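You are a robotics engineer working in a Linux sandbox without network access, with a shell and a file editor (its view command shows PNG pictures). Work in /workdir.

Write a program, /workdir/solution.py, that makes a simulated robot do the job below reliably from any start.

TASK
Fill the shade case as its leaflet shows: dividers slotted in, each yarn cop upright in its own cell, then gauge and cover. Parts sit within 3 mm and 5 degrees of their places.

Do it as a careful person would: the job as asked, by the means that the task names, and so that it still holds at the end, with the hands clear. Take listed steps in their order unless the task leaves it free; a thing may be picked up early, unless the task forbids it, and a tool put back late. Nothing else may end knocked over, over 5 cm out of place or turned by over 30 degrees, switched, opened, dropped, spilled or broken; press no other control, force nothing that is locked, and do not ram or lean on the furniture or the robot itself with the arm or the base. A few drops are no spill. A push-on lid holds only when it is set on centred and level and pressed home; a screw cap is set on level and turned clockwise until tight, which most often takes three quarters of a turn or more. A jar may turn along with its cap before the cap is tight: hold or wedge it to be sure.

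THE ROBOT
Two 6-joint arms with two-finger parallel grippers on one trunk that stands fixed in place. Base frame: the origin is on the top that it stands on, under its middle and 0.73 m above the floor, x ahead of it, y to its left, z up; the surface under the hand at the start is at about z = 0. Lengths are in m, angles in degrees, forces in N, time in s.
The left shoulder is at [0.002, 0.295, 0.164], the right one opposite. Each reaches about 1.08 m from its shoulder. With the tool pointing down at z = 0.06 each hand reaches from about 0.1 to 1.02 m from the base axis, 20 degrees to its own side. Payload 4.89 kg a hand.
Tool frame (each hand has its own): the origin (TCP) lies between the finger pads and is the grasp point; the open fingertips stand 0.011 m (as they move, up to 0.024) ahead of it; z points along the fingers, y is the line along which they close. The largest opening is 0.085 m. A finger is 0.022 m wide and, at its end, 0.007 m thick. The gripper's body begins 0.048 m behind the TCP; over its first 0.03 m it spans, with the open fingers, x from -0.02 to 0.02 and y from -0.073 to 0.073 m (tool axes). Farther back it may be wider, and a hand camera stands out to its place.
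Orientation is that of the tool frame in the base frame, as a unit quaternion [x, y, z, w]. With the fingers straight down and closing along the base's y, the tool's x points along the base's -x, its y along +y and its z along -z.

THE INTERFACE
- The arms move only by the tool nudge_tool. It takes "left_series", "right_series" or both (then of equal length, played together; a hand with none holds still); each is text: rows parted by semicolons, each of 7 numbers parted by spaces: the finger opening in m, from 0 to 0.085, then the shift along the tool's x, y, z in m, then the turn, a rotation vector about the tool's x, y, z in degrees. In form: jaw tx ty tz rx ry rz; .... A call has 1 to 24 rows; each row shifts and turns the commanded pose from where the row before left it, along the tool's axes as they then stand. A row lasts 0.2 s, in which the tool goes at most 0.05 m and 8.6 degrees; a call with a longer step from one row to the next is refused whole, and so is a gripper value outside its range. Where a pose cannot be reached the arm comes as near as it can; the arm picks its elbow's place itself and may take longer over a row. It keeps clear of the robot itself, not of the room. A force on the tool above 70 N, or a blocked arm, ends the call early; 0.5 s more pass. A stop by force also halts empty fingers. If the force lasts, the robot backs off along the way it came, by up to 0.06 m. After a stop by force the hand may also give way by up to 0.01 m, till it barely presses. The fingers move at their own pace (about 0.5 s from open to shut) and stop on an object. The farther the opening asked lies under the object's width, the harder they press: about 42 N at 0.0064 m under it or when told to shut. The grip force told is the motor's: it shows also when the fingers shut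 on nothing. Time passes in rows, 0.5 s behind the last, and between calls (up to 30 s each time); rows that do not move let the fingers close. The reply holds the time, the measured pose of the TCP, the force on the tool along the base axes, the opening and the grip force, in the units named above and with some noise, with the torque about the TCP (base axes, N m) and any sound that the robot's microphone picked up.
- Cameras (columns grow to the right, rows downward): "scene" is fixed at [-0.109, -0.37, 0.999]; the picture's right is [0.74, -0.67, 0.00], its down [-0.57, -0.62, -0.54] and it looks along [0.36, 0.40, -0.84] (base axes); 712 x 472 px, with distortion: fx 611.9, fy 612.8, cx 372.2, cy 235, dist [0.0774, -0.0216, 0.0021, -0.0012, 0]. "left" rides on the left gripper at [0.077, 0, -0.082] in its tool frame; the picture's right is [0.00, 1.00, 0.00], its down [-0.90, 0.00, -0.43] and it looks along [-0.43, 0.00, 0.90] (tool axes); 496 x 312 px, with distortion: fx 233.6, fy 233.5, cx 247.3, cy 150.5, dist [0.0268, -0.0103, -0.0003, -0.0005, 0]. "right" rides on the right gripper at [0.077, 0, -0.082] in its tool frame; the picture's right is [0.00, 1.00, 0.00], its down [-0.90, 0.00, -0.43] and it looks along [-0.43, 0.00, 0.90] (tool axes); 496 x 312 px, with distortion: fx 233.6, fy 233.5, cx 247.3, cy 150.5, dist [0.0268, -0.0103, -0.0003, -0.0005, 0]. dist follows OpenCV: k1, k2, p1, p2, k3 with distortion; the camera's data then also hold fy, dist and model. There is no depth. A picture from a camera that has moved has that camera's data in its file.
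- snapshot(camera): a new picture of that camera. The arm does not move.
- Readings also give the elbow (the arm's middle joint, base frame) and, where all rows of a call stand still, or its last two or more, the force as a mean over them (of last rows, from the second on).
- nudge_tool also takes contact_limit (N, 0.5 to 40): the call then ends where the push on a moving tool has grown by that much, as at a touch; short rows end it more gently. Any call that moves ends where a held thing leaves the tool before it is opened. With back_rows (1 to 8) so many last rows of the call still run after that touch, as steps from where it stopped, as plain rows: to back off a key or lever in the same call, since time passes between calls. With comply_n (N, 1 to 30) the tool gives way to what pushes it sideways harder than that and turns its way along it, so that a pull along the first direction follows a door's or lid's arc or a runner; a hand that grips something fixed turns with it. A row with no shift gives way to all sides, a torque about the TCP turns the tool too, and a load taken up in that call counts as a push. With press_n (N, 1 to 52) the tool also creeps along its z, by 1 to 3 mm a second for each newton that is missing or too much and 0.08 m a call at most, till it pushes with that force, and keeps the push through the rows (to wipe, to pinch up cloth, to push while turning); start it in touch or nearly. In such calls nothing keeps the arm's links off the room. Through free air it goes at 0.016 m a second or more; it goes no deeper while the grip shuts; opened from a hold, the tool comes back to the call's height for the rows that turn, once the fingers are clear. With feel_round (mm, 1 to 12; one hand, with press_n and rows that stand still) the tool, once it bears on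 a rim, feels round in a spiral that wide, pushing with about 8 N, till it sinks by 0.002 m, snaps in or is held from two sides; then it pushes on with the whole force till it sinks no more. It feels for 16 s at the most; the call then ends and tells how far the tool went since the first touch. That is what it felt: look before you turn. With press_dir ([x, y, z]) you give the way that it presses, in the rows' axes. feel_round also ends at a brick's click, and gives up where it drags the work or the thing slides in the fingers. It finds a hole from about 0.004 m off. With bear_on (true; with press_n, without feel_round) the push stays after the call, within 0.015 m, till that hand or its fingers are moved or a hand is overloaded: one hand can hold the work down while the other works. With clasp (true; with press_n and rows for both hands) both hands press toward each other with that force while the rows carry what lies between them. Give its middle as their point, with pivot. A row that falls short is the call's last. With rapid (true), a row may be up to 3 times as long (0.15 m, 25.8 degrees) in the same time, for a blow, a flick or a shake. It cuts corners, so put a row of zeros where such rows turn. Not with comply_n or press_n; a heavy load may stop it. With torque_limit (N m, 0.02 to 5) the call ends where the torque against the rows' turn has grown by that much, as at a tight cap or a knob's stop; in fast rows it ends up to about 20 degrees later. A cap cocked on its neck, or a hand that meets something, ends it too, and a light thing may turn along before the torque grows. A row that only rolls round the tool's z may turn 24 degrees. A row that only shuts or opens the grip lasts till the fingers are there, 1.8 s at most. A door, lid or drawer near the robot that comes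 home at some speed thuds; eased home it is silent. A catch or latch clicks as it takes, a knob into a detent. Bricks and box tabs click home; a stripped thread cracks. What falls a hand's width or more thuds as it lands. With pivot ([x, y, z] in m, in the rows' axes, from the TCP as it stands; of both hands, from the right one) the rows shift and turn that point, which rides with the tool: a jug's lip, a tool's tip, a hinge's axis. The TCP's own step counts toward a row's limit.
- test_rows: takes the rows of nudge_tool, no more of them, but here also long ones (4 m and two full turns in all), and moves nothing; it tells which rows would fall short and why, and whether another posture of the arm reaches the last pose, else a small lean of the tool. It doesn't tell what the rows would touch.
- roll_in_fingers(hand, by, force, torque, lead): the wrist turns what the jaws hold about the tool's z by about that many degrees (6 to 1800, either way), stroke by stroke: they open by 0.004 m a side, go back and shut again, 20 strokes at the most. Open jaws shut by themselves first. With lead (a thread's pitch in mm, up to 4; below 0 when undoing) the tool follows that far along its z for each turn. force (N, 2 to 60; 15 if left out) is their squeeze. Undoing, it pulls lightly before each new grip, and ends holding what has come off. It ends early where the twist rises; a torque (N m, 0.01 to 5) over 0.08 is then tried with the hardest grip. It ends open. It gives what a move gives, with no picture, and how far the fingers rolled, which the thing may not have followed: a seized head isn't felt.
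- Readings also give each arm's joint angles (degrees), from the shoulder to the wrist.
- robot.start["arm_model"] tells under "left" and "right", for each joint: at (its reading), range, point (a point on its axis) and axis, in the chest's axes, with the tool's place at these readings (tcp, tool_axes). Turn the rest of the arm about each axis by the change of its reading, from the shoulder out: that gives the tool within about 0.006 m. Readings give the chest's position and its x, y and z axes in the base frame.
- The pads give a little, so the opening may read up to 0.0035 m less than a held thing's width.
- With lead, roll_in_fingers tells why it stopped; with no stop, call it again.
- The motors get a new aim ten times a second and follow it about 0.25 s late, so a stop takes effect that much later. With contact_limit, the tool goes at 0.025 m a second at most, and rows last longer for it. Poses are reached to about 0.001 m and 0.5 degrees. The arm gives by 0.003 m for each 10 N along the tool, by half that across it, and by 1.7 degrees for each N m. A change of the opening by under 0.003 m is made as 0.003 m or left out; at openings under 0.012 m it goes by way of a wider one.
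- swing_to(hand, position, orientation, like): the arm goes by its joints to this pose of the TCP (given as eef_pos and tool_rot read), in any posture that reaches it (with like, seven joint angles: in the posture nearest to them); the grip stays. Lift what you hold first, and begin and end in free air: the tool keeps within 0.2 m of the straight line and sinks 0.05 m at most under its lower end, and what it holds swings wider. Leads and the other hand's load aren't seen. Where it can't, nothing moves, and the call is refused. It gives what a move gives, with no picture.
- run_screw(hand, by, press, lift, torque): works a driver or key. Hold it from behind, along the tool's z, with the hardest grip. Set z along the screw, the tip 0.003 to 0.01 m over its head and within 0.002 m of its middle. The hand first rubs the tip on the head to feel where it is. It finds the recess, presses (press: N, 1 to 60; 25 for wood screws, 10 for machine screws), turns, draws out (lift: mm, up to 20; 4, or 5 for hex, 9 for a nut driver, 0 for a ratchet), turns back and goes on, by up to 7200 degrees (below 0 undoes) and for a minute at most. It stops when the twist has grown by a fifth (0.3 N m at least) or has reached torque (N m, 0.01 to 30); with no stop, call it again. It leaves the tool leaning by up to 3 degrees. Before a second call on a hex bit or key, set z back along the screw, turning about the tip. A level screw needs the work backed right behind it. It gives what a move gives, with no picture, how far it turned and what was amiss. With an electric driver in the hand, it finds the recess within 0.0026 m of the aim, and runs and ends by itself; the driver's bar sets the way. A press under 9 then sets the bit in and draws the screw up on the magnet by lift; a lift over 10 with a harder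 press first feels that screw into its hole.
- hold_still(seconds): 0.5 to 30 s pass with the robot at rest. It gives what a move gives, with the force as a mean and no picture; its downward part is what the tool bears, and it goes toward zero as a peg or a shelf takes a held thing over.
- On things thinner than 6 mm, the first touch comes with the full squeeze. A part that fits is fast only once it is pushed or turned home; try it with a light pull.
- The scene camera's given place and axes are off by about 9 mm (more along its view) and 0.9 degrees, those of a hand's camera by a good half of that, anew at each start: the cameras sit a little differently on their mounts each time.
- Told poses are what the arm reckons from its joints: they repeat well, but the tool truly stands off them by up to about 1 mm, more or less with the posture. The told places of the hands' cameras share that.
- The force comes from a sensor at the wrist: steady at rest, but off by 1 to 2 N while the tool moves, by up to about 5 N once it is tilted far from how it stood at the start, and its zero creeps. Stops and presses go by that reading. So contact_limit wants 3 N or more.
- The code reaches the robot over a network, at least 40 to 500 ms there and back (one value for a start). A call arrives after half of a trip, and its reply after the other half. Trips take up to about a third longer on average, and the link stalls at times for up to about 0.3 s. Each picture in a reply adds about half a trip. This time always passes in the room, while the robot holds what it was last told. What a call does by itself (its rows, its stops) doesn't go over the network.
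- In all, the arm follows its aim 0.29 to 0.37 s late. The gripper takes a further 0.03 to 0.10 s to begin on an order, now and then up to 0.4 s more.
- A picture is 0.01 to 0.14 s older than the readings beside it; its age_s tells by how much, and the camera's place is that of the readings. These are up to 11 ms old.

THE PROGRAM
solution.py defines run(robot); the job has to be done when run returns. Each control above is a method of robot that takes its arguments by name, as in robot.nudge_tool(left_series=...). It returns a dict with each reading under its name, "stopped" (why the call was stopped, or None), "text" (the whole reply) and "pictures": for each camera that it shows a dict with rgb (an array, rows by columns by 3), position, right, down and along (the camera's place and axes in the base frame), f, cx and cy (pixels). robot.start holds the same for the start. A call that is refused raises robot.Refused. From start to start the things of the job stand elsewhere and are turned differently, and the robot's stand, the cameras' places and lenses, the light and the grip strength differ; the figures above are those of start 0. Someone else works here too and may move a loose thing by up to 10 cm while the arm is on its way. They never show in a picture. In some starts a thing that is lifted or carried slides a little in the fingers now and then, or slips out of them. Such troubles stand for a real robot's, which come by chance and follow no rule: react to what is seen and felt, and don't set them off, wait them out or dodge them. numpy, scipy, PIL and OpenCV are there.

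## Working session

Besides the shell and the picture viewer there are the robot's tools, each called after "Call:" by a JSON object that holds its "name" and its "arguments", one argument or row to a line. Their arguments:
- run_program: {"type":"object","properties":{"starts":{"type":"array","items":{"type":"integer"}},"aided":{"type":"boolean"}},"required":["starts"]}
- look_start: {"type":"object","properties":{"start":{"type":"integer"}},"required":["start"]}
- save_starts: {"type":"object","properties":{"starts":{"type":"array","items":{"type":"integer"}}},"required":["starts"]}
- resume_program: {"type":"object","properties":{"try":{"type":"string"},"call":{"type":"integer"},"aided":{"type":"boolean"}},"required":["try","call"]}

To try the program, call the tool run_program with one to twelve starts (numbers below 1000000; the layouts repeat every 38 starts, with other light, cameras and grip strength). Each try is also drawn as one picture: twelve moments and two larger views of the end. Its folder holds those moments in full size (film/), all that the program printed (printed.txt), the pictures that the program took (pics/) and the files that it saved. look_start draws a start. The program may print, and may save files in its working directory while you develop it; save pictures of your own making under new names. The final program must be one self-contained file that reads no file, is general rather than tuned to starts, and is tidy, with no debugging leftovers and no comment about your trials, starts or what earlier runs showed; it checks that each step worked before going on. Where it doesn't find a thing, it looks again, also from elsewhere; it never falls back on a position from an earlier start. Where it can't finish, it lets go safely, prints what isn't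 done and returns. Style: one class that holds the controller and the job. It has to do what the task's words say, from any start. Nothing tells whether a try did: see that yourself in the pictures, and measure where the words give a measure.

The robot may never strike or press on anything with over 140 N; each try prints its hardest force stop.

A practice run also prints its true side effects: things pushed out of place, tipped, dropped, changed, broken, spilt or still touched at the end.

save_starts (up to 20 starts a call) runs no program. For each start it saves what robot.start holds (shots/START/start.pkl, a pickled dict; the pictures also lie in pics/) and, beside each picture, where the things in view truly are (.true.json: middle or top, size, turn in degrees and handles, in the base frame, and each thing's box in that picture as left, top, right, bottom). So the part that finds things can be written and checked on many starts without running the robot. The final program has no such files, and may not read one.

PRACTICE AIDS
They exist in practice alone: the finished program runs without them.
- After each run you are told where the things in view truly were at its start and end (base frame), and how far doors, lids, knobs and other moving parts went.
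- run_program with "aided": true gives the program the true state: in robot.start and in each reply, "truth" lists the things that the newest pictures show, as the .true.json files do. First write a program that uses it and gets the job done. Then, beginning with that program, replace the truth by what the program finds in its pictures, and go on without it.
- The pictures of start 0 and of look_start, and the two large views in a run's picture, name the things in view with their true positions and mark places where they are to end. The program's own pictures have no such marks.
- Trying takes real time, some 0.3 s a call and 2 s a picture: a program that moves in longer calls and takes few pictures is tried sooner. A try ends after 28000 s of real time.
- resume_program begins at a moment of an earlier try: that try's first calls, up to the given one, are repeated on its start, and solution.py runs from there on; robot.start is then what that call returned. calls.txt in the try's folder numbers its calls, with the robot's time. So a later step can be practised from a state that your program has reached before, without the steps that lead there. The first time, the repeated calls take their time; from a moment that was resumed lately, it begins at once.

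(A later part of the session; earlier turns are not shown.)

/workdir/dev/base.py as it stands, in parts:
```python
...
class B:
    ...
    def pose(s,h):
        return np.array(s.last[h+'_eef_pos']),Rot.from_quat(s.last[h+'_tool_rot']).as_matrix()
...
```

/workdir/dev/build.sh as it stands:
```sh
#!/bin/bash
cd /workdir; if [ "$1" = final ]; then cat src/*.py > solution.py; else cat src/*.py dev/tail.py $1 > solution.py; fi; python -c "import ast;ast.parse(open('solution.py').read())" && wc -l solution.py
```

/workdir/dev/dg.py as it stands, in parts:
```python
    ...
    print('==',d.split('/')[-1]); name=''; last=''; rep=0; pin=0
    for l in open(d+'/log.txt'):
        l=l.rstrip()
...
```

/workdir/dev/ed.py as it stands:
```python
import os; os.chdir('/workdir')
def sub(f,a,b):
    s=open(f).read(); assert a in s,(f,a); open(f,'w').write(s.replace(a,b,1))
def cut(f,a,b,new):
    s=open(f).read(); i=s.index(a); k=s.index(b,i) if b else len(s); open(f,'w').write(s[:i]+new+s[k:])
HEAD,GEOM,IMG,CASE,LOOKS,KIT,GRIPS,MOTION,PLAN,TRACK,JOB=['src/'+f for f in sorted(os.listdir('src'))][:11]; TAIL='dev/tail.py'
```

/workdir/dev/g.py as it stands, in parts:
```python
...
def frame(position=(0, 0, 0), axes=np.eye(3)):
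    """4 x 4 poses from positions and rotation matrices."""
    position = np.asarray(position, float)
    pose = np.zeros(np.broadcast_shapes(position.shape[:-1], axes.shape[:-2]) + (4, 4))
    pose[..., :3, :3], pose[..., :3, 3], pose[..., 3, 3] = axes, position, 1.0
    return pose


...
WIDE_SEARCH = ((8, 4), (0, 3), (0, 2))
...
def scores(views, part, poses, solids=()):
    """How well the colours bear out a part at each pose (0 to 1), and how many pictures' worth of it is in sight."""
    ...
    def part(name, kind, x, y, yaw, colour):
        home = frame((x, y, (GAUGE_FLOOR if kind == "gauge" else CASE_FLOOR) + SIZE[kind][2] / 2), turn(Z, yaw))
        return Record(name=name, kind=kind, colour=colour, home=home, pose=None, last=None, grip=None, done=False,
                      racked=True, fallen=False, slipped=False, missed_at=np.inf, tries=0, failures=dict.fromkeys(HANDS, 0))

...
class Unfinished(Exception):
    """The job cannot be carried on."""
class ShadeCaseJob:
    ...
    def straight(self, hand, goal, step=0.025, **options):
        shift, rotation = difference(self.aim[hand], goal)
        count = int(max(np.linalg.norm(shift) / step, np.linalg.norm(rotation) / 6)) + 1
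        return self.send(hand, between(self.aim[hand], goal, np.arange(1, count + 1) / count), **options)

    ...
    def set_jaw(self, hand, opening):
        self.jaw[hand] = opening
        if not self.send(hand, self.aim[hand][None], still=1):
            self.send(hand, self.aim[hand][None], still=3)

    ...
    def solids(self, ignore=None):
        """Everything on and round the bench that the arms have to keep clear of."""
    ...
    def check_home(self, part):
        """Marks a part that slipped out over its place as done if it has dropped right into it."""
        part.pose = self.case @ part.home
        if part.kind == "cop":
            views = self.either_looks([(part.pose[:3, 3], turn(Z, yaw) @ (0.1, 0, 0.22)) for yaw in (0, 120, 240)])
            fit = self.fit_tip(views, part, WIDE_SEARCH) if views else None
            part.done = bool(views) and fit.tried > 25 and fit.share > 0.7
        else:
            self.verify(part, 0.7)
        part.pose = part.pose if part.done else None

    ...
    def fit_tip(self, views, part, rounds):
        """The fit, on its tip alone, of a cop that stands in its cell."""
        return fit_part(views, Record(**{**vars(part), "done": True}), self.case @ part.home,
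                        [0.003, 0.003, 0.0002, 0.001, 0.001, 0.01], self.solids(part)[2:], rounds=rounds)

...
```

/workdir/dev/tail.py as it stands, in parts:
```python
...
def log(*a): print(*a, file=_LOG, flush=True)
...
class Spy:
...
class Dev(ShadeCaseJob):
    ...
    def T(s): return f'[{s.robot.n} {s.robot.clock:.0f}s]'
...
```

Call:
{"name": "run_program", "arguments": {
  "starts": [164,169,170,171,173,174,175,176],
  "aided": true
}}

```text
start 164: the program ran to its end; ended at 1808 s after 819 calls; force stops 0; side effects: none; picture: runs/040_start164/film.png
truly, at the start (base frame, m): long divider middle [0.225, 0.32, 0.026], turned -90.0 degrees; long divider middle [0.275, 0.32, 0.026], turned -90.0 degrees; short divider middle [0.42, -0.12, 0.026], turned 0.0 degrees; short divider middle [0.42, -0.16, 0.026], turned 0.0 degrees; short divider middle [0.42, -0.2, 0.026], turned 0.0 degrees; red yarn cop middle [0.535, -0.237, 0.044], turned -168.0 degrees; pink yarn cop middle [0.23, -0.135, 0.044], turned -90.0 degrees; orange yarn cop middle [0.488, -0.022, 0.044], turned -122.0 degrees; yellow yarn cop middle [0.304, -0.139, 0.044], turned 150.0 degrees; green yarn cop middle [0.519, -0.346, 0.044], turned -73.0 degrees; teal yarn cop middle [0.424, -0.277, 0.044], turned 26.0 degrees; blue yarn cop middle [0.21, -0.276, 0.044], turned -93.0 degrees; purple yarn cop middle [0.298, -0.271, 0.044], turned -90.0 degrees; white yarn cop middle [0.216, -0.449, 0.018], turned -176.0 degrees; grey yarn cop middle [0.422, -0.449, 0.018], turned -1.0 degrees; brown yarn cop middle [0.366, -0.389, 0.044], turned 170.0 degrees
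truly, at the end (base frame, m): long divider middle [0.33, 0.04, 0.032], turned -90.0 degrees; long divider middle [0.379, 0.04, 0.032], turned -90.0 degrees; short divider middle [0.354, -0.01, 0.032], turned 0.0 degrees; short divider middle [0.354, 0.04, 0.032], turned 0.0 degrees; short divider middle [0.354, 0.09, 0.032], turned 0.0 degrees; red yarn cop middle [0.405, 0.114, 0.052], turned -164.0 degrees; pink yarn cop middle [0.405, 0.064, 0.052], turned -83.0 degrees; orange yarn cop middle [0.405, 0.015, 0.052], turned -112.0 degrees; yellow yarn cop middle [0.405, -0.035, 0.052], turned 70.0 degrees; green yarn cop middle [0.354, 0.114, 0.052], turned -33.0 degrees; teal yarn cop middle [0.355, 0.065, 0.052], turned -12.0 degrees; blue yarn cop middle [0.355, 0.014, 0.052], turned 49.0 degrees; purple yarn cop middle [0.355, -0.036, 0.052], turned -29.0 degrees; white yarn cop middle [0.306, 0.114, 0.052], turned -8.0 degrees; grey yarn cop middle [0.305, 0.066, 0.052], turned -164.0 degrees; brown yarn cop middle [0.305, 0.014, 0.052], turned -154.0 degrees
The case is filled and covered.

start 169: the program ran to its end; ended at 1822 s after 881 calls; force stops 0; side effects: none; picture: runs/040_start169/film.png
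truly, at the start (base frame, m): long divider middle [0.225, 0.32, 0.026], turned -90.0 degrees; long divider middle [0.275, 0.32, 0.026], turned -90.0 degrees; short divider middle [0.42, -0.12, 0.026], turned 0.0 degrees; short divider middle [0.42, -0.16, 0.026], turned 0.0 degrees; short divider middle [0.42, -0.2, 0.026], turned 0.0 degrees; red yarn cop middle [0.377, -0.438, 0.018], turned -179.0 degrees; pink yarn cop middle [0.189, -0.076, 0.044], turned -72.0 degrees; orange yarn cop middle [0.476, -0.345, 0.044], turned 59.0 degrees; yellow yarn cop middle [0.473, -0.245, 0.044], turned -155.0 degrees; green yarn cop middle [0.304, -0.438, 0.018], turned 179.0 degrees; teal yarn cop middle [0.528, -0.093, 0.044], turned 172.0 degrees; blue yarn cop middle [0.212, -0.442, 0.018], turned 179.0 degrees; purple yarn cop middle [0.508, -0.029, 0.044], turned -38.0 degrees; white yarn cop middle [0.358, -0.306, 0.044], turned 13.0 degrees; grey yarn cop middle [0.137, 0.043, 0.018], turned -91.0 degrees; brown yarn cop middle [0.532, -0.155, 0.044], turned 120.0 degrees
truly, at the end (base frame, m): long divider middle [0.329, 0.039, 0.032], turned -90.0 degrees; long divider middle [0.379, 0.039, 0.032], turned -90.0 degrees; short divider middle [0.354, 0.089, 0.032], turned 0.0 degrees; short divider middle [0.354, 0.039, 0.032], turned 0.0 degrees; short divider middle [0.354, -0.011, 0.032], turned 0.0 degrees; red yarn cop middle [0.405, 0.114, 0.052], turned -34.0 degrees; pink yarn cop middle [0.404, 0.064, 0.052], turned -55.0 degrees; orange yarn cop middle [0.404, 0.015, 0.052], turned 138.0 degrees; yellow yarn cop middle [0.405, -0.035, 0.052], turned -143.0 degrees; green yarn cop middle [0.354, 0.115, 0.052], turned 12.0 degrees; teal yarn cop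 middle [0.353, 0.063, 0.052], turned 153.0 degrees; blue yarn cop middle [0.355, 0.014, 0.052], turned -158.0 degrees; purple yarn cop middle [0.354, -0.036, 0.052], turned -55.0 degrees; white yarn cop middle [0.304, 0.114, 0.052], turned 57.0 degrees; grey yarn cop middle [0.305, 0.064, 0.052], turned 110.0 degrees; brown yarn cop middle [0.304, 0.014, 0.052], turned 171.0 degrees
The case is filled and covered.

start 170: the program ran to its end; ended at 1824 s after 887 calls; force stops 0; side effects: none; picture: runs/040_start170/film.png
truly, at the start (base frame, m): long divider middle [0.225, 0.32, 0.026], turned -90.0 degrees; long divider middle [0.275, 0.32, 0.026], turned -90.0 degrees; short divider middle [0.42, -0.12, 0.026], turned 0.0 degrees; short divider middle [0.42, -0.16, 0.026], turned 0.0 degrees; short divider middle [0.42, -0.2, 0.026], turned 0.0 degrees; red yarn cop middle [0.512, -0.265, 0.044], turned -133.0 degrees; pink yarn cop middle [0.186, -0.305, 0.044], turned 92.0 degrees; orange yarn cop middle [0.302, -0.336, 0.044], turned 95.0 degrees; yellow yarn cop middle [0.392, -0.298, 0.044], turned 57.0 degrees; green yarn cop middle [0.286, -0.125, 0.044], turned -160.0 degrees; teal yarn cop middle [0.47, -0.449, 0.018], turned 3.0 degrees; blue yarn cop middle [0.229, -0.248, 0.044], turned 151.0 degrees; purple yarn cop middle [0.297, -0.195, 0.044], turned 113.0 degrees; white yarn cop middle [0.404, -0.446, 0.018], turned -3.0 degrees; grey yarn cop middle [0.198, 0.076, 0.044], turned -136.0 degrees; brown yarn cop middle [0.502, -0.33, 0.044], turned 144.0 degrees
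truly, at the end (base frame, m): long divider middle [0.329, 0.039, 0.032], turned -90.0 degrees; long divider middle [0.38, 0.039, 0.032], turned -90.0 degrees; short divider middle [0.354, -0.011, 0.032], turned 0.0 degrees; short divider middle [0.354, 0.04, 0.032], turned 0.0 degrees; short divider middle [0.354, 0.09, 0.032], turned 0.0 degrees; red yarn cop middle [0.406, 0.114, 0.052], turned -72.0 degrees; pink yarn cop middle [0.404, 0.064, 0.052], turned -119.0 degrees; orange yarn cop middle [0.404, 0.015, 0.052], turned 168.0 degrees; yellow yarn cop middle [0.405, -0.035, 0.052], turned -65.0 degrees; green yarn cop middle [0.354, 0.114, 0.052], turned -169.0 degrees; teal yarn cop middle [0.355, 0.065, 0.052], turned -154.0 degrees; blue yarn cop middle [0.356, 0.015, 0.052], turned 177.0 degrees; purple yarn cop middle [0.354, -0.036, 0.052], turned 152.0 degrees; white yarn cop middle [0.304, 0.114, 0.052], turned 57.0 degrees; grey yarn cop middle [0.304, 0.065, 0.052], turned -150.0 degrees; brown yarn cop middle [0.305, 0.015, 0.052], turned 148.0 degrees
The case is filled and covered.

start 171: the program ran to its end; ended at 2084 s after 1033 calls; force stops 0; side effects: none; picture: runs/040_start171/film.png
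truly, at the start (base frame, m): long divider middle [0.225, 0.22, 0.026], turned -90.0 degrees; long divider middle [0.275, 0.22, 0.026], turned -90.0 degrees; short divider middle [0.42, -0.22, 0.026], turned 0.0 degrees; short divider middle [0.42, -0.26, 0.026], turned 0.0 degrees; short divider middle [0.42, -0.3, 0.026], turned 0.0 degrees; red yarn cop middle [0.359, -0.353, 0.044], turned -90.0 degrees; pink yarn cop middle [0.138, -0.13, 0.018], turned -89.0 degrees; orange yarn cop middle [0.14, -0.066, 0.018], turned -90.0 degrees; yellow yarn cop middle [0.257, -0.354, 0.044], turned -16.0 degrees; green yarn cop middle [0.218, -0.213, 0.044], turned -166.0 degrees; teal yarn cop middle [0.483, -0.138, 0.044], turned -133.0 degrees; blue yarn cop middle [0.355, -0.549, 0.018], turned -176.0 degrees; purple yarn cop middle [0.197, -0.314, 0.044], turned -31.0 degrees; white yarn cop middle [0.487, -0.538, 0.018], turned -180.0 degrees; grey yarn cop middle [0.539, -0.404, 0.044], turned -30.0 degrees; brown yarn cop middle [0.18, -0.551, 0.018], turned -3.0 degrees
truly, at the end (base frame, m): long divider middle [0.329, -0.06, 0.032], turned -90.0 degrees; long divider middle [0.379, -0.06, 0.032], turned -90.0 degrees; short divider middle [0.354, -0.01, 0.032], turned 0.0 degrees; short divider middle [0.354, -0.11, 0.032], turned 0.0 degrees; short divider middle [0.355, -0.06, 0.032], turned 0.0 degrees; red yarn cop middle [0.404, 0.016, 0.052], turned -29.0 degrees; pink yarn cop middle [0.404, -0.035, 0.052], turned -153.0 degrees; orange yarn cop middle [0.405, -0.085, 0.052], turned 168.0 degrees; yellow yarn cop middle [0.404, -0.135, 0.052], turned 62.0 degrees; green yarn cop middle [0.355, 0.015, 0.052], turned -123.0 degrees; teal yarn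 cop middle [0.354, -0.035, 0.052], turned -103.0 degrees; blue yarn cop middle [0.353, -0.085, 0.052], turned -137.0 degrees; purple yarn cop middle [0.354, -0.134, 0.052], turned 39.0 degrees; white yarn cop middle [0.305, 0.014, 0.052], turned 173.0 degrees; grey yarn cop middle [0.304, -0.035, 0.052], turned 131.0 degrees; brown yarn cop middle [0.305, -0.085, 0.052], turned 139.0 degrees
The case is filled and covered.

start 173: the program ran to its end; ended at 1865 s after 832 calls; force stops 0; side effects: none; picture: runs/040_start173/film.png
truly, at the start (base frame, m): long divider middle [0.225, 0.32, 0.026], turned -90.0 degrees; long divider middle [0.275, 0.32, 0.026], turned -90.0 degrees; short divider middle [0.42, -0.12, 0.026], turned 0.0 degrees; short divider middle [0.42, -0.16, 0.026], turned 0.0 degrees; short divider middle [0.42, -0.2, 0.026], turned 0.0 degrees; red yarn cop middle [0.127, -0.224, 0.018], turned 88.0 degrees; pink yarn cop middle [0.219, -0.151, 0.044], turned 92.0 degrees; orange yarn cop middle [0.136, -0.098, 0.018], turned -88.0 degrees; yellow yarn cop middle [0.522, -0.326, 0.044], turned -169.0 degrees; green yarn cop middle [0.205, -0.373, 0.044], turned 163.0 degrees; teal yarn cop middle [0.554, -0.208, 0.044], turned -93.0 degrees; blue yarn cop middle [0.216, -0.298, 0.044], turned -75.0 degrees; purple yarn cop middle [0.419, -0.245, 0.044], turned 119.0 degrees; white yarn cop middle [0.278, -0.165, 0.044], turned 82.0 degrees; grey yarn cop middle [0.519, -0.016, 0.044], turned -143.0 degrees; brown yarn cop middle [0.478, -0.446, 0.018], turned 3.0 degrees
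truly, at the end (base frame, m): long divider middle [0.331, 0.039, 0.032], turned -90.0 degrees; long divider middle [0.381, 0.039, 0.032], turned -90.0 degrees; short divider middle [0.356, -0.011, 0.032], turned 0.0 degrees; short divider middle [0.355, 0.089, 0.032], turned 0.0 degrees; short divider middle [0.355, 0.04, 0.032], turned 0.0 degrees; red yarn cop middle [0.406, 0.114, 0.052], turned 11.0 degrees; pink yarn cop middle [0.405, 0.064, 0.052], turned 0.0 degrees; orange yarn cop middle [0.405, 0.014, 0.052], turned 69.0 degrees; yellow yarn cop middle [0.405, -0.037, 0.052], turned -117.0 degrees; green yarn cop middle [0.356, 0.115, 0.052], turned -48.0 degrees; teal yarn cop middle [0.356, 0.065, 0.052], turned -17.0 degrees; blue yarn cop middle [0.356, 0.014, 0.052], turned 158.0 degrees; purple yarn cop middle [0.355, -0.035, 0.052], turned -133.0 degrees; white yarn cop middle [0.305, 0.115, 0.052], turned 111.0 degrees; grey yarn cop middle [0.305, 0.065, 0.052], turned -135.0 degrees; brown yarn cop middle [0.305, 0.014, 0.052], turned 85.0 degrees
The case is filled and covered.

start 174: the program ran to its end; ended at 1624 s after 788 calls; force stops 0; side effects: none; picture: runs/040_start174/film.png
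truly, at the start (base frame, m): long divider middle [0.225, 0.32, 0.026], turned -90.0 degrees; long divider middle [0.275, 0.32, 0.026], turned -90.0 degrees; short divider middle [0.42, -0.12, 0.026], turned 0.0 degrees; short divider middle [0.42, -0.16, 0.026], turned 0.0 degrees; short divider middle [0.42, -0.2, 0.026], turned 0.0 degrees; red yarn cop middle [0.522, -0.281, 0.044], turned 92.0 degrees; pink yarn cop middle [0.202, -0.117, 0.044], turned -146.0 degrees; orange yarn cop middle [0.464, -0.445, 0.018], turned -2.0 degrees; yellow yarn cop middle [0.504, -0.072, 0.044], turned -114.0 degrees; green yarn cop middle [0.302, -0.19, 0.044], turned -117.0 degrees; teal yarn cop middle [0.316, -0.277, 0.044], turned -69.0 degrees; blue yarn cop middle [0.19, -0.025, 0.044], turned 4.0 degrees; purple yarn cop middle [0.125, -0.196, 0.018], turned -94.0 degrees; white yarn cop middle [0.19, -0.361, 0.044], turned 106.0 degrees; grey yarn cop middle [0.252, -0.284, 0.044], turned -36.0 degrees; brown yarn cop middle [0.452, -0.321, 0.044], turned 106.0 degrees
truly, at the end (base frame, m): long divider middle [0.33, 0.039, 0.032], turned -90.0 degrees; long divider middle [0.379, 0.04, 0.032], turned -90.0 degrees; short divider middle [0.354, 0.09, 0.032], turned 0.0 degrees; short divider middle [0.354, 0.04, 0.032], turned 0.0 degrees; short divider middle [0.354, -0.011, 0.032], turned 0.0 degrees; red yarn cop middle [0.404, 0.115, 0.052], turned 135.0 degrees; pink yarn cop middle [0.405, 0.064, 0.052], turned -115.0 degrees; orange yarn cop middle [0.405, 0.015, 0.052], turned -1.0 degrees; yellow yarn cop middle [0.405, -0.035, 0.052], turned -103.0 degrees; green yarn cop middle [0.354, 0.115, 0.052], turned -92.0 degrees; teal yarn cop middle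 [0.353, 0.065, 0.052], turned 43.0 degrees; blue yarn cop middle [0.355, 0.013, 0.052], turned -7.0 degrees; purple yarn cop middle [0.354, -0.036, 0.052], turned -154.0 degrees; white yarn cop middle [0.304, 0.115, 0.052], turned -145.0 degrees; grey yarn cop middle [0.303, 0.066, 0.052], turned 44.0 degrees; brown yarn cop middle [0.304, 0.014, 0.052], turned 126.0 degrees
The case is filled and covered.

start 175: the program ran to its end; ended at 1750 s after 752 calls; force stops 0; side effects: none; picture: runs/040_start175/film.png
truly, at the start (base frame, m): long divider middle [0.176, 0.27, 0.026], turned -90.0 degrees; long divider middle [0.226, 0.27, 0.026], turned -90.0 degrees; short divider middle [0.371, -0.17, 0.026], turned 0.0 degrees; short divider middle [0.371, -0.21, 0.026], turned 0.0 degrees; short divider middle [0.371, -0.25, 0.026], turned 0.0 degrees; red yarn cop middle [0.224, -0.26, 0.044], turned -130.0 degrees; pink yarn cop middle [0.25, -0.36, 0.044], turned 69.0 degrees; orange yarn cop middle [0.33, -0.288, 0.044], turned 80.0 degrees; yellow yarn cop middle [0.487, -0.235, 0.044], turned 168.0 degrees; green yarn cop middle [0.191, -0.329, 0.027], turned -63.0 degrees; teal yarn cop middle [0.312, -0.397, 0.044], turned -5.0 degrees; blue yarn cop middle [0.14, 0.049, 0.044], turned 132.0 degrees; white yarn cop middle [0.395, -0.437, 0.044], turned -177.0 degrees; grey yarn cop middle [0.478, -0.114, 0.044], turned 108.0 degrees; brown yarn cop middle [0.47, -0.329, 0.044], turned 180.0 degrees; black yarn cop middle [0.08, -0.123, 0.018], turned -92.0 degrees
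truly, at the end (base frame, m): long divider middle [0.28, -0.01, 0.032], turned -90.0 degrees; long divider middle [0.33, -0.01, 0.032], turned -90.0 degrees; short divider middle [0.305, 0.04, 0.032], turned 0.0 degrees; short divider middle [0.305, -0.01, 0.032], turned 0.0 degrees; short divider middle [0.305, -0.06, 0.032], turned 0.0 degrees; red yarn cop middle [0.356, 0.065, 0.052], turned -85.0 degrees; pink yarn cop middle [0.356, 0.015, 0.052], turned 93.0 degrees; orange yarn cop middle [0.356, -0.036, 0.052], turned 82.0 degrees; yellow yarn cop middle [0.356, -0.085, 0.052], turned 163.0 degrees; green yarn cop middle [0.305, 0.065, 0.052], turned -109.0 degrees; teal yarn cop middle [0.305, 0.015, 0.052], turned 114.0 degrees; blue yarn cop middle [0.305, -0.036, 0.052], turned 95.0 degrees; purple yarn cop middle [0.305, -0.085, 0.052], turned -155.0 degrees; white yarn cop middle [0.256, 0.066, 0.052], turned -14.0 degrees; grey yarn cop middle [0.255, 0.014, 0.052], turned 115.0 degrees; brown yarn cop middle [0.255, -0.036, 0.052], turned -140.0 degrees
The case is filled and covered.

start 176: the program ran to its end; ended at 1668 s after 891 calls; force stops 0; side effects: none; picture: runs/040_start176/film.png
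truly, at the start (base frame, m): long divider middle [0.225, 0.27, 0.026], turned -90.0 degrees; long divider middle [0.275, 0.27, 0.026], turned -90.0 degrees; short divider middle [0.42, -0.17, 0.026], turned 0.0 degrees; short divider middle [0.42, -0.21, 0.026], turned 0.0 degrees; short divider middle [0.42, -0.25, 0.026], turned 0.0 degrees; red yarn cop middle [0.37, -0.365, 0.044], turned 176.0 degrees; pink yarn cop middle [0.4, -0.489, 0.018], turned 0.0 degrees; orange yarn cop middle [0.194, -0.009, 0.044], turned 38.0 degrees; yellow yarn cop middle [0.505, -0.396, 0.044], turned -143.0 degrees; green yarn cop middle [0.203, -0.392, 0.044], turned 28.0 degrees; teal yarn cop middle [0.329, -0.496, 0.018], turned 0.0 degrees; blue yarn cop middle [0.191, -0.169, 0.044], turned -111.0 degrees; purple yarn cop middle [0.488, -0.319, 0.044], turned -176.0 degrees; white yarn cop middle [0.269, -0.187, 0.044], turned -115.0 degrees; grey yarn cop middle [0.525, -0.105, 0.044], turned -134.0 degrees; brown yarn cop middle [0.303, -0.322, 0.044], turned -96.0 degrees
truly, at the end (base frame, m): long divider middle [0.329, -0.01, 0.032], turned -90.0 degrees; long divider middle [0.379, -0.01, 0.032], turned -90.0 degrees; short divider middle [0.354, -0.01, 0.032], turned 0.0 degrees; short divider middle [0.354, 0.04, 0.032], turned 0.0 degrees; short divider middle [0.354, -0.06, 0.032], turned 0.0 degrees; red yarn cop middle [0.405, 0.065, 0.052], turned -78.0 degrees; pink yarn cop middle [0.404, 0.015, 0.052], turned 146.0 degrees; orange yarn cop middle [0.404, -0.035, 0.052], turned -124.0 degrees; yellow yarn cop middle [0.404, -0.084, 0.052], turned -96.0 degrees; green yarn cop middle [0.354, 0.064, 0.052], turned -115.0 degrees; teal yarn cop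 middle [0.354, 0.016, 0.052], turned 78.0 degrees; blue yarn cop middle [0.355, -0.035, 0.052], turned 167.0 degrees; purple yarn cop middle [0.355, -0.086, 0.052], turned -99.0 degrees; white yarn cop middle [0.305, 0.066, 0.052], turned 20.0 degrees; grey yarn cop middle [0.304, 0.016, 0.052], turned -139.0 degrees; brown yarn cop middle [0.305, -0.035, 0.052], turned -72.0 degrees
The case is filled and covered.
```

```bash
cd /workdir/dev; grep -H 'DROPPED\|LOST\|HOME\|GONE\|FALLEN\|missing: \[.[a-z]\|END\|LEVEL\|slot False\|down False' ../runs/040_*/log.txt | sed 's/..\/runs\/040_start//; s/\/log.txt//' | cut -c1-170
```

```text
164:[374 796s] DROPPED yellow cop 3 6
164:[374 796s] LOST yellow cop w28.5 at [405.5 -34.8 138.8]
164:[380 808s] HOME yellow cop False sh0.19/48 err[-44.1 108.   24.4] tilt90/0
164:[452 971s] DROPPED teal cop 9 11
164:[452 971s] LOST teal cop w28.0 at [354.1  64.6 138. ]
164:[458 983s] HOME teal cop False sh0.21/48 err[41.3 -1.8 -8.6] tilt114/0
164:[610 1348s] DROPPED grey cop 4 12
164:[610 1348s] LOST grey cop w28.0 at [308.2  65.1 207.1]
164:[616 1360s] HOME grey cop False sh0.00/48 err[-5.7  7.4 -2.6] tilt30/0
164:[622 1372s] identify v80-82 cpu1 missing: ['grey cop']
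164:[819 1807s] END []
169:[345 694s] DROPPED red cop 16 29
169:[345 694s] LOST red cop w28.7 at [409.4  30.3 237.7]
169:[509 1041s] LOST blue cop w28.4 at [ 265.  -429.2  146.8]
169:[530 1100s] DROPPED blue cop 4 7
169:[530 1100s] LOST blue cop w28.4 at [356.   14.6 138.8]
169:[538 1123s] HOME blue cop True sh1.00/48 err[ 3.   4.7 -0.2] tilt0/0
169:[640 1328s] DROPPED black cop 9 11
169:[640 1328s] LOST black cop w28.4 at [306.7 -35.8 139.4]
169:[646 1338s] HOME black cop False sh0.00/48 
169:   slot False calls 41 [0.5 0.1 3.2]
169:   LEVEL [-0.  -0.   3.5]
169:[881 1822s] END []
170:   GONE black cop
170:[381 763s] DROPPED yellow cop 6 8
170:[381 763s] LOST yellow cop w28.3 at [405.1 -35.6 138.4]
170:[387 773s] HOME yellow cop False sh0.29/48 err[-20.1 102.8  24.6] tilt90/0
170:[486 983s] DROPPED blue cop 6 10
170:[486 983s] LOST blue cop w28.3 at [355.8   7.2 141.3]
170:[493 1000s] HOME blue cop False sh0.15/48 err[ 24.1 120.    7.6] tilt0/0
170:[567 1159s] DROPPED white cop 15 24
170:[567 1159s] LOST white cop w28.3 at [326.8  81.9 189.9]
170:[573 1172s] HOME white cop False sh0.60/48 err[-77.5 107.2 -35.4] tilt64/0
170:[579 1183s] identify v79-81 cpu1 missing: ['white cop']
170:[614 1258s] LOST grey cop w28.7 at [240.2  74.6 157.5]
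170:[620 1269s] HOME grey cop False sh0.31/48 err[104.3 -10.8   7.6] tilt0/0
170:[887 1824s] END []
171:   slot False calls 38 [-4.  -7.3 34.2]
171:   LEVEL [ 0.  -0.   1.5]
171:[256 509s] LOST middle short divider w0.0 at [ 420.6 -261.3  146.8]
171:[262 520s] identify v32-34 cpu0 missing: ['middle short divider']
171:[275 551s] FALLEN v32-40 middle short divider ['m0.57', 'm0.54', 'c0.19'] [ 421.7 -300.9   26.1] err[-0.3 -0.9  0.1] tilt0/2 cpu10
171:[392 767s] DROPPED red cop 9 12
171:[392 767s] LOST red cop w28.8 at [405.1  14.  139.2]
171:[398 776s] HOME red cop False sh0.33/48 err[-22.9  78.5 -32.1] tilt0/0
171:[404 787s] identify v51-53 cpu1 missing: ['red cop']
171:[566 1114s] LOST blue cop w28.5 at [ 434.4 -410.3   27. ]
171:   GONE white cop
171:[601 1200s] DROPPED blue cop 4 18
171:[601 1200s] LOST blue cop w28.5 at [ 361.5 -150.4  170.9]
171:[608 1217s] HOME blue cop False sh0.29/48 err[-46.9 117.5  24.9] tilt91/0
171:[715 1443s] DROPPED grey cop 15 17
171:[715 1443s] LOST grey cop w28.5 at [305.3 -35.5 140.4]
171:[721 1454s] HOME grey cop False sh0.19/48 err[ 9.1  5.5 -9.1] tilt105/0
171:[825 1686s] LOST black cop w28.5 at [ 343.6 -417.4  138.5]
171:[973 1961s] LOST cover w20.8 at [470.3 213.9 132.8]
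171:[983 1982s] identify v147-149 cpu0 missing: ['cover']
171:[995 2004s] FALLEN v147-155 cover ['m0.61', 'm0.73'] [469.8 215.4  61.5]  cpu7
171:[1033 2084s] END []
173:[322 700s] LOST red cop w28.4 at [ 125.5 -224.7   17.9]
173:[383 852s] DROPPED orange cop 11 22
173:[383 852s] LOST orange cop w28.7 at [339.1 -35.6 151.9]
173:[478 1075s] DROPPED blue cop 13 19
173:[478 1075s] LOST blue cop w28.4 at [352.1 -34.7 150.9]
173:[485 1095s] HOME blue cop False sh0.00/48 err[ 34.  158.7  24.1] tilt90/0
173:[631 1422s] DROPPED black cop 7 10
173:[631 1422s] LOST black cop w28.4 at [305.3 -35.4 138.9]
173:[637 1437s] HOME black cop False sh0.00/48 
173:[832 1865s] END []
174:[383 784s] DROPPED orange cop 16 23
174:[383 784s] LOST orange cop w28.5 at [405.   15.7 208.5]
174:[389 796s] HOME orange cop False sh0.23/48 err[-85.3  18.4  24.3] tilt90/0
174:[481 992s] DROPPED teal cop 10 13
174:[481 992s] LOST teal cop w28.5 at [354.6  65.9 138. ]
174:[487 1003s] HOME teal cop False sh0.12/48 err[-19.3  68.5 -30.7] tilt0/0
174:[493 1014s] identify v65-67 cpu1 missing: ['teal cop']
174:[582 1209s] DROPPED grey cop 8 12
174:[582 1209s] LOST grey cop w28.8 at [308.1  58.  141.3]
174:[588 1219s] HOME grey cop False sh0.35/48 err[ 0.7 47.5 -3.7] tilt21/0
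174:[594 1230s] identify v83-85 cpu1 missing: ['grey cop']
174:[788 1624s] END []
175:[333 756s] DROPPED pink cop 16 27
175:[333 756s] LOST pink cop w28.5 at [357.7 -47.3 191.5]
175:[339 769s] HOME pink cop False sh0.21/48 err[-1.1 51.2 -7.6] tilt103/0
175:[495 1131s] DROPPED purple cop 4 15
175:[495 1131s] LOST purple cop w28.8 at [ 277.6 -114.   155.1]
175:[501 1144s] HOME purple cop False sh0.25/48 err[87.3 92.9 24.4] tilt90/0
175:[539 1243s] DROPPED white cop 10 18
175:[539 1243s] LOST white cop w28.5 at [374.2 -67.7 159.5]
175:[752 1750s] END []
176:[381 701s] DROPPED orange cop 9 12
176:[381 701s] LOST orange cop w28.9 at [404.3 -33.6 138.4]
176:[387 712s] HOME orange cop False sh0.17/48 err[ 67.2 -24.3 -30.6] tilt0/0
176:[541 1020s] DROPPED blue cop 3 7
176:[541 1020s] LOST blue cop w28.3 at [348.4 -38.8 140.8]
176:[547 1030s] HOME blue cop False sh0.21/48 err[134.2 127.6  24.4] tilt90/0
176:   GONE white cop
176:[704 1327s] DROPPED black cop 7 9
176:[704 1327s] LOST black cop w28.3 at [304.8 -84.5 139.3]
176:[710 1336s] HOME black cop False sh0.00/48 
176:[891 1668s] END []
```

```bash
cd /workdir/dev; cat > ends.py <<'EOF'
import sys,glob,cv2,numpy as np
ims=[]
for d in sorted(glob.glob(f'/workdir/runs/{sys.argv[1]}_*')):
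    f=sorted(glob.glob(d+'/film/11_*.png'))[0]
    im=cv2.imread(f)[90:357,170:470]; im=cv2.resize(im,None,fx=1.35,fy=1.35,interpolation=cv2.INTER_CUBIC)
    cv2.putText(im,d.split('start')[-1],(5,22),0,0.7,(0,0,255),2); ims.append(im)
while len(ims)%4: ims.append(ims[0]*0)
cv2.imwrite('/workdir/dev/v/ends.png',np.vstack([np.hstack(ims[i:i+4]) for i in range(0,len(ims),4)]))
EOF
python ends.py 040; ls ../runs/040_start164/film
```

```text
00_0s.png
01_48s.png
02_136s.png
03_189s.png
04_296s.png
05_411s.png
06_634s.png
07_880s.png
08_1090s.png
09_1283s.png
10_1581s.png
11_1808s.png
```

View /workdir/dev/v/ends.png

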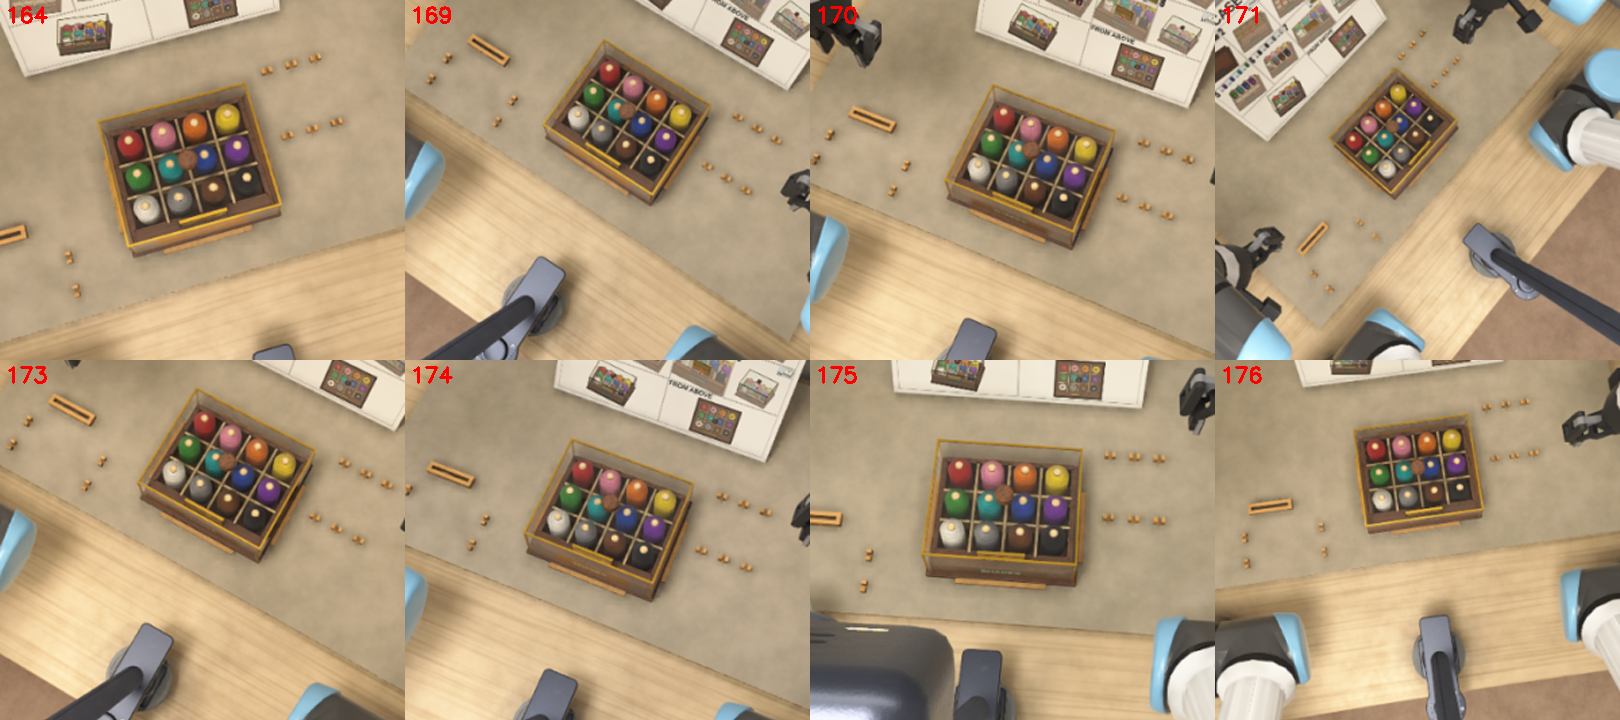

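```bash
cd /workdir; cat dev/x_div.py; cat > /tmp/e.py <<'EOF'
from ed import *
sub(TRACK, '''            fit = self.fit_tip(views, part, WIDE_SEARCH) if views else None
            part.done = bool(views) and fit.tried > 25 and fit.share > 0.7
''', '''            if scores(views, part, part.pose[None], self.solids(part)[2:])[0][0] > 0.1:
                fit = self.fit_tip(views, part, WIDE_SEARCH)
                part.done = fit.tried > 25 and fit.share > 0.7
''')
EOF
dev/pd /tmp/e.py; cat > dev/x_slot.py <<'EOF'


class Slip(Dev):
    armed = {}
    def wrench(s, hand):
        p = s.held[hand]
        if p and s.verbose and p.name in s.armed:
            s.armed[p.name] -= 1
            if s.armed[p.name] <= 0:
                del s.armed[p.name]
                s.set_jaw(hand, 0.014); s.straight(hand, frame(0.035 * Z) @ s.aim[hand]); s.set_jaw(hand, 0)
                log(s.T(), 'DROPPED', p.name)
        return super().wrench(hand)
    def advance(s, part):
        if part.kind == 'cop': raise Unfinished('enough')
        super().advance(part)
def MAKE(robot):
    j = Slip(Spy(robot)); luck = np.random.default_rng(int(robot.start['pictures']['scene']['rgb'].sum()))
    j.armed = {p.name: int(luck.integers(3, 32)) for p in j.parts[:5] if luck.random() < 0.7}
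    return j
EOF
dev/build.sh dev/x_slot.py; grep -h "slot True" runs/040_*/log.txt | awk '{print $4}' | sort -n | tr '\n' ' '
```

```text
def MAKE(robot):
    j = dropper(robot)
    j.armed = [j.luck.choice(['back long divider', 'front long divider']), j.luck.choice(['left short divider', 'middle short divider', 'right short divider'])]
    adv = j.advance
    def advance(part):
        if part.kind == 'cop': raise Unfinished('test over')
        adv(part)
    j.advance = advance
    return j
2238 solution.py
24 24 24 25 25 26 26 27 32 32 33 33 33 34 35 35 35 35 36 36 36 36 36 36 36 36 37 37 37 37 37 37 37 37 37 37 37 37 37 37 37 38 38 38 38 38 38 38 
```

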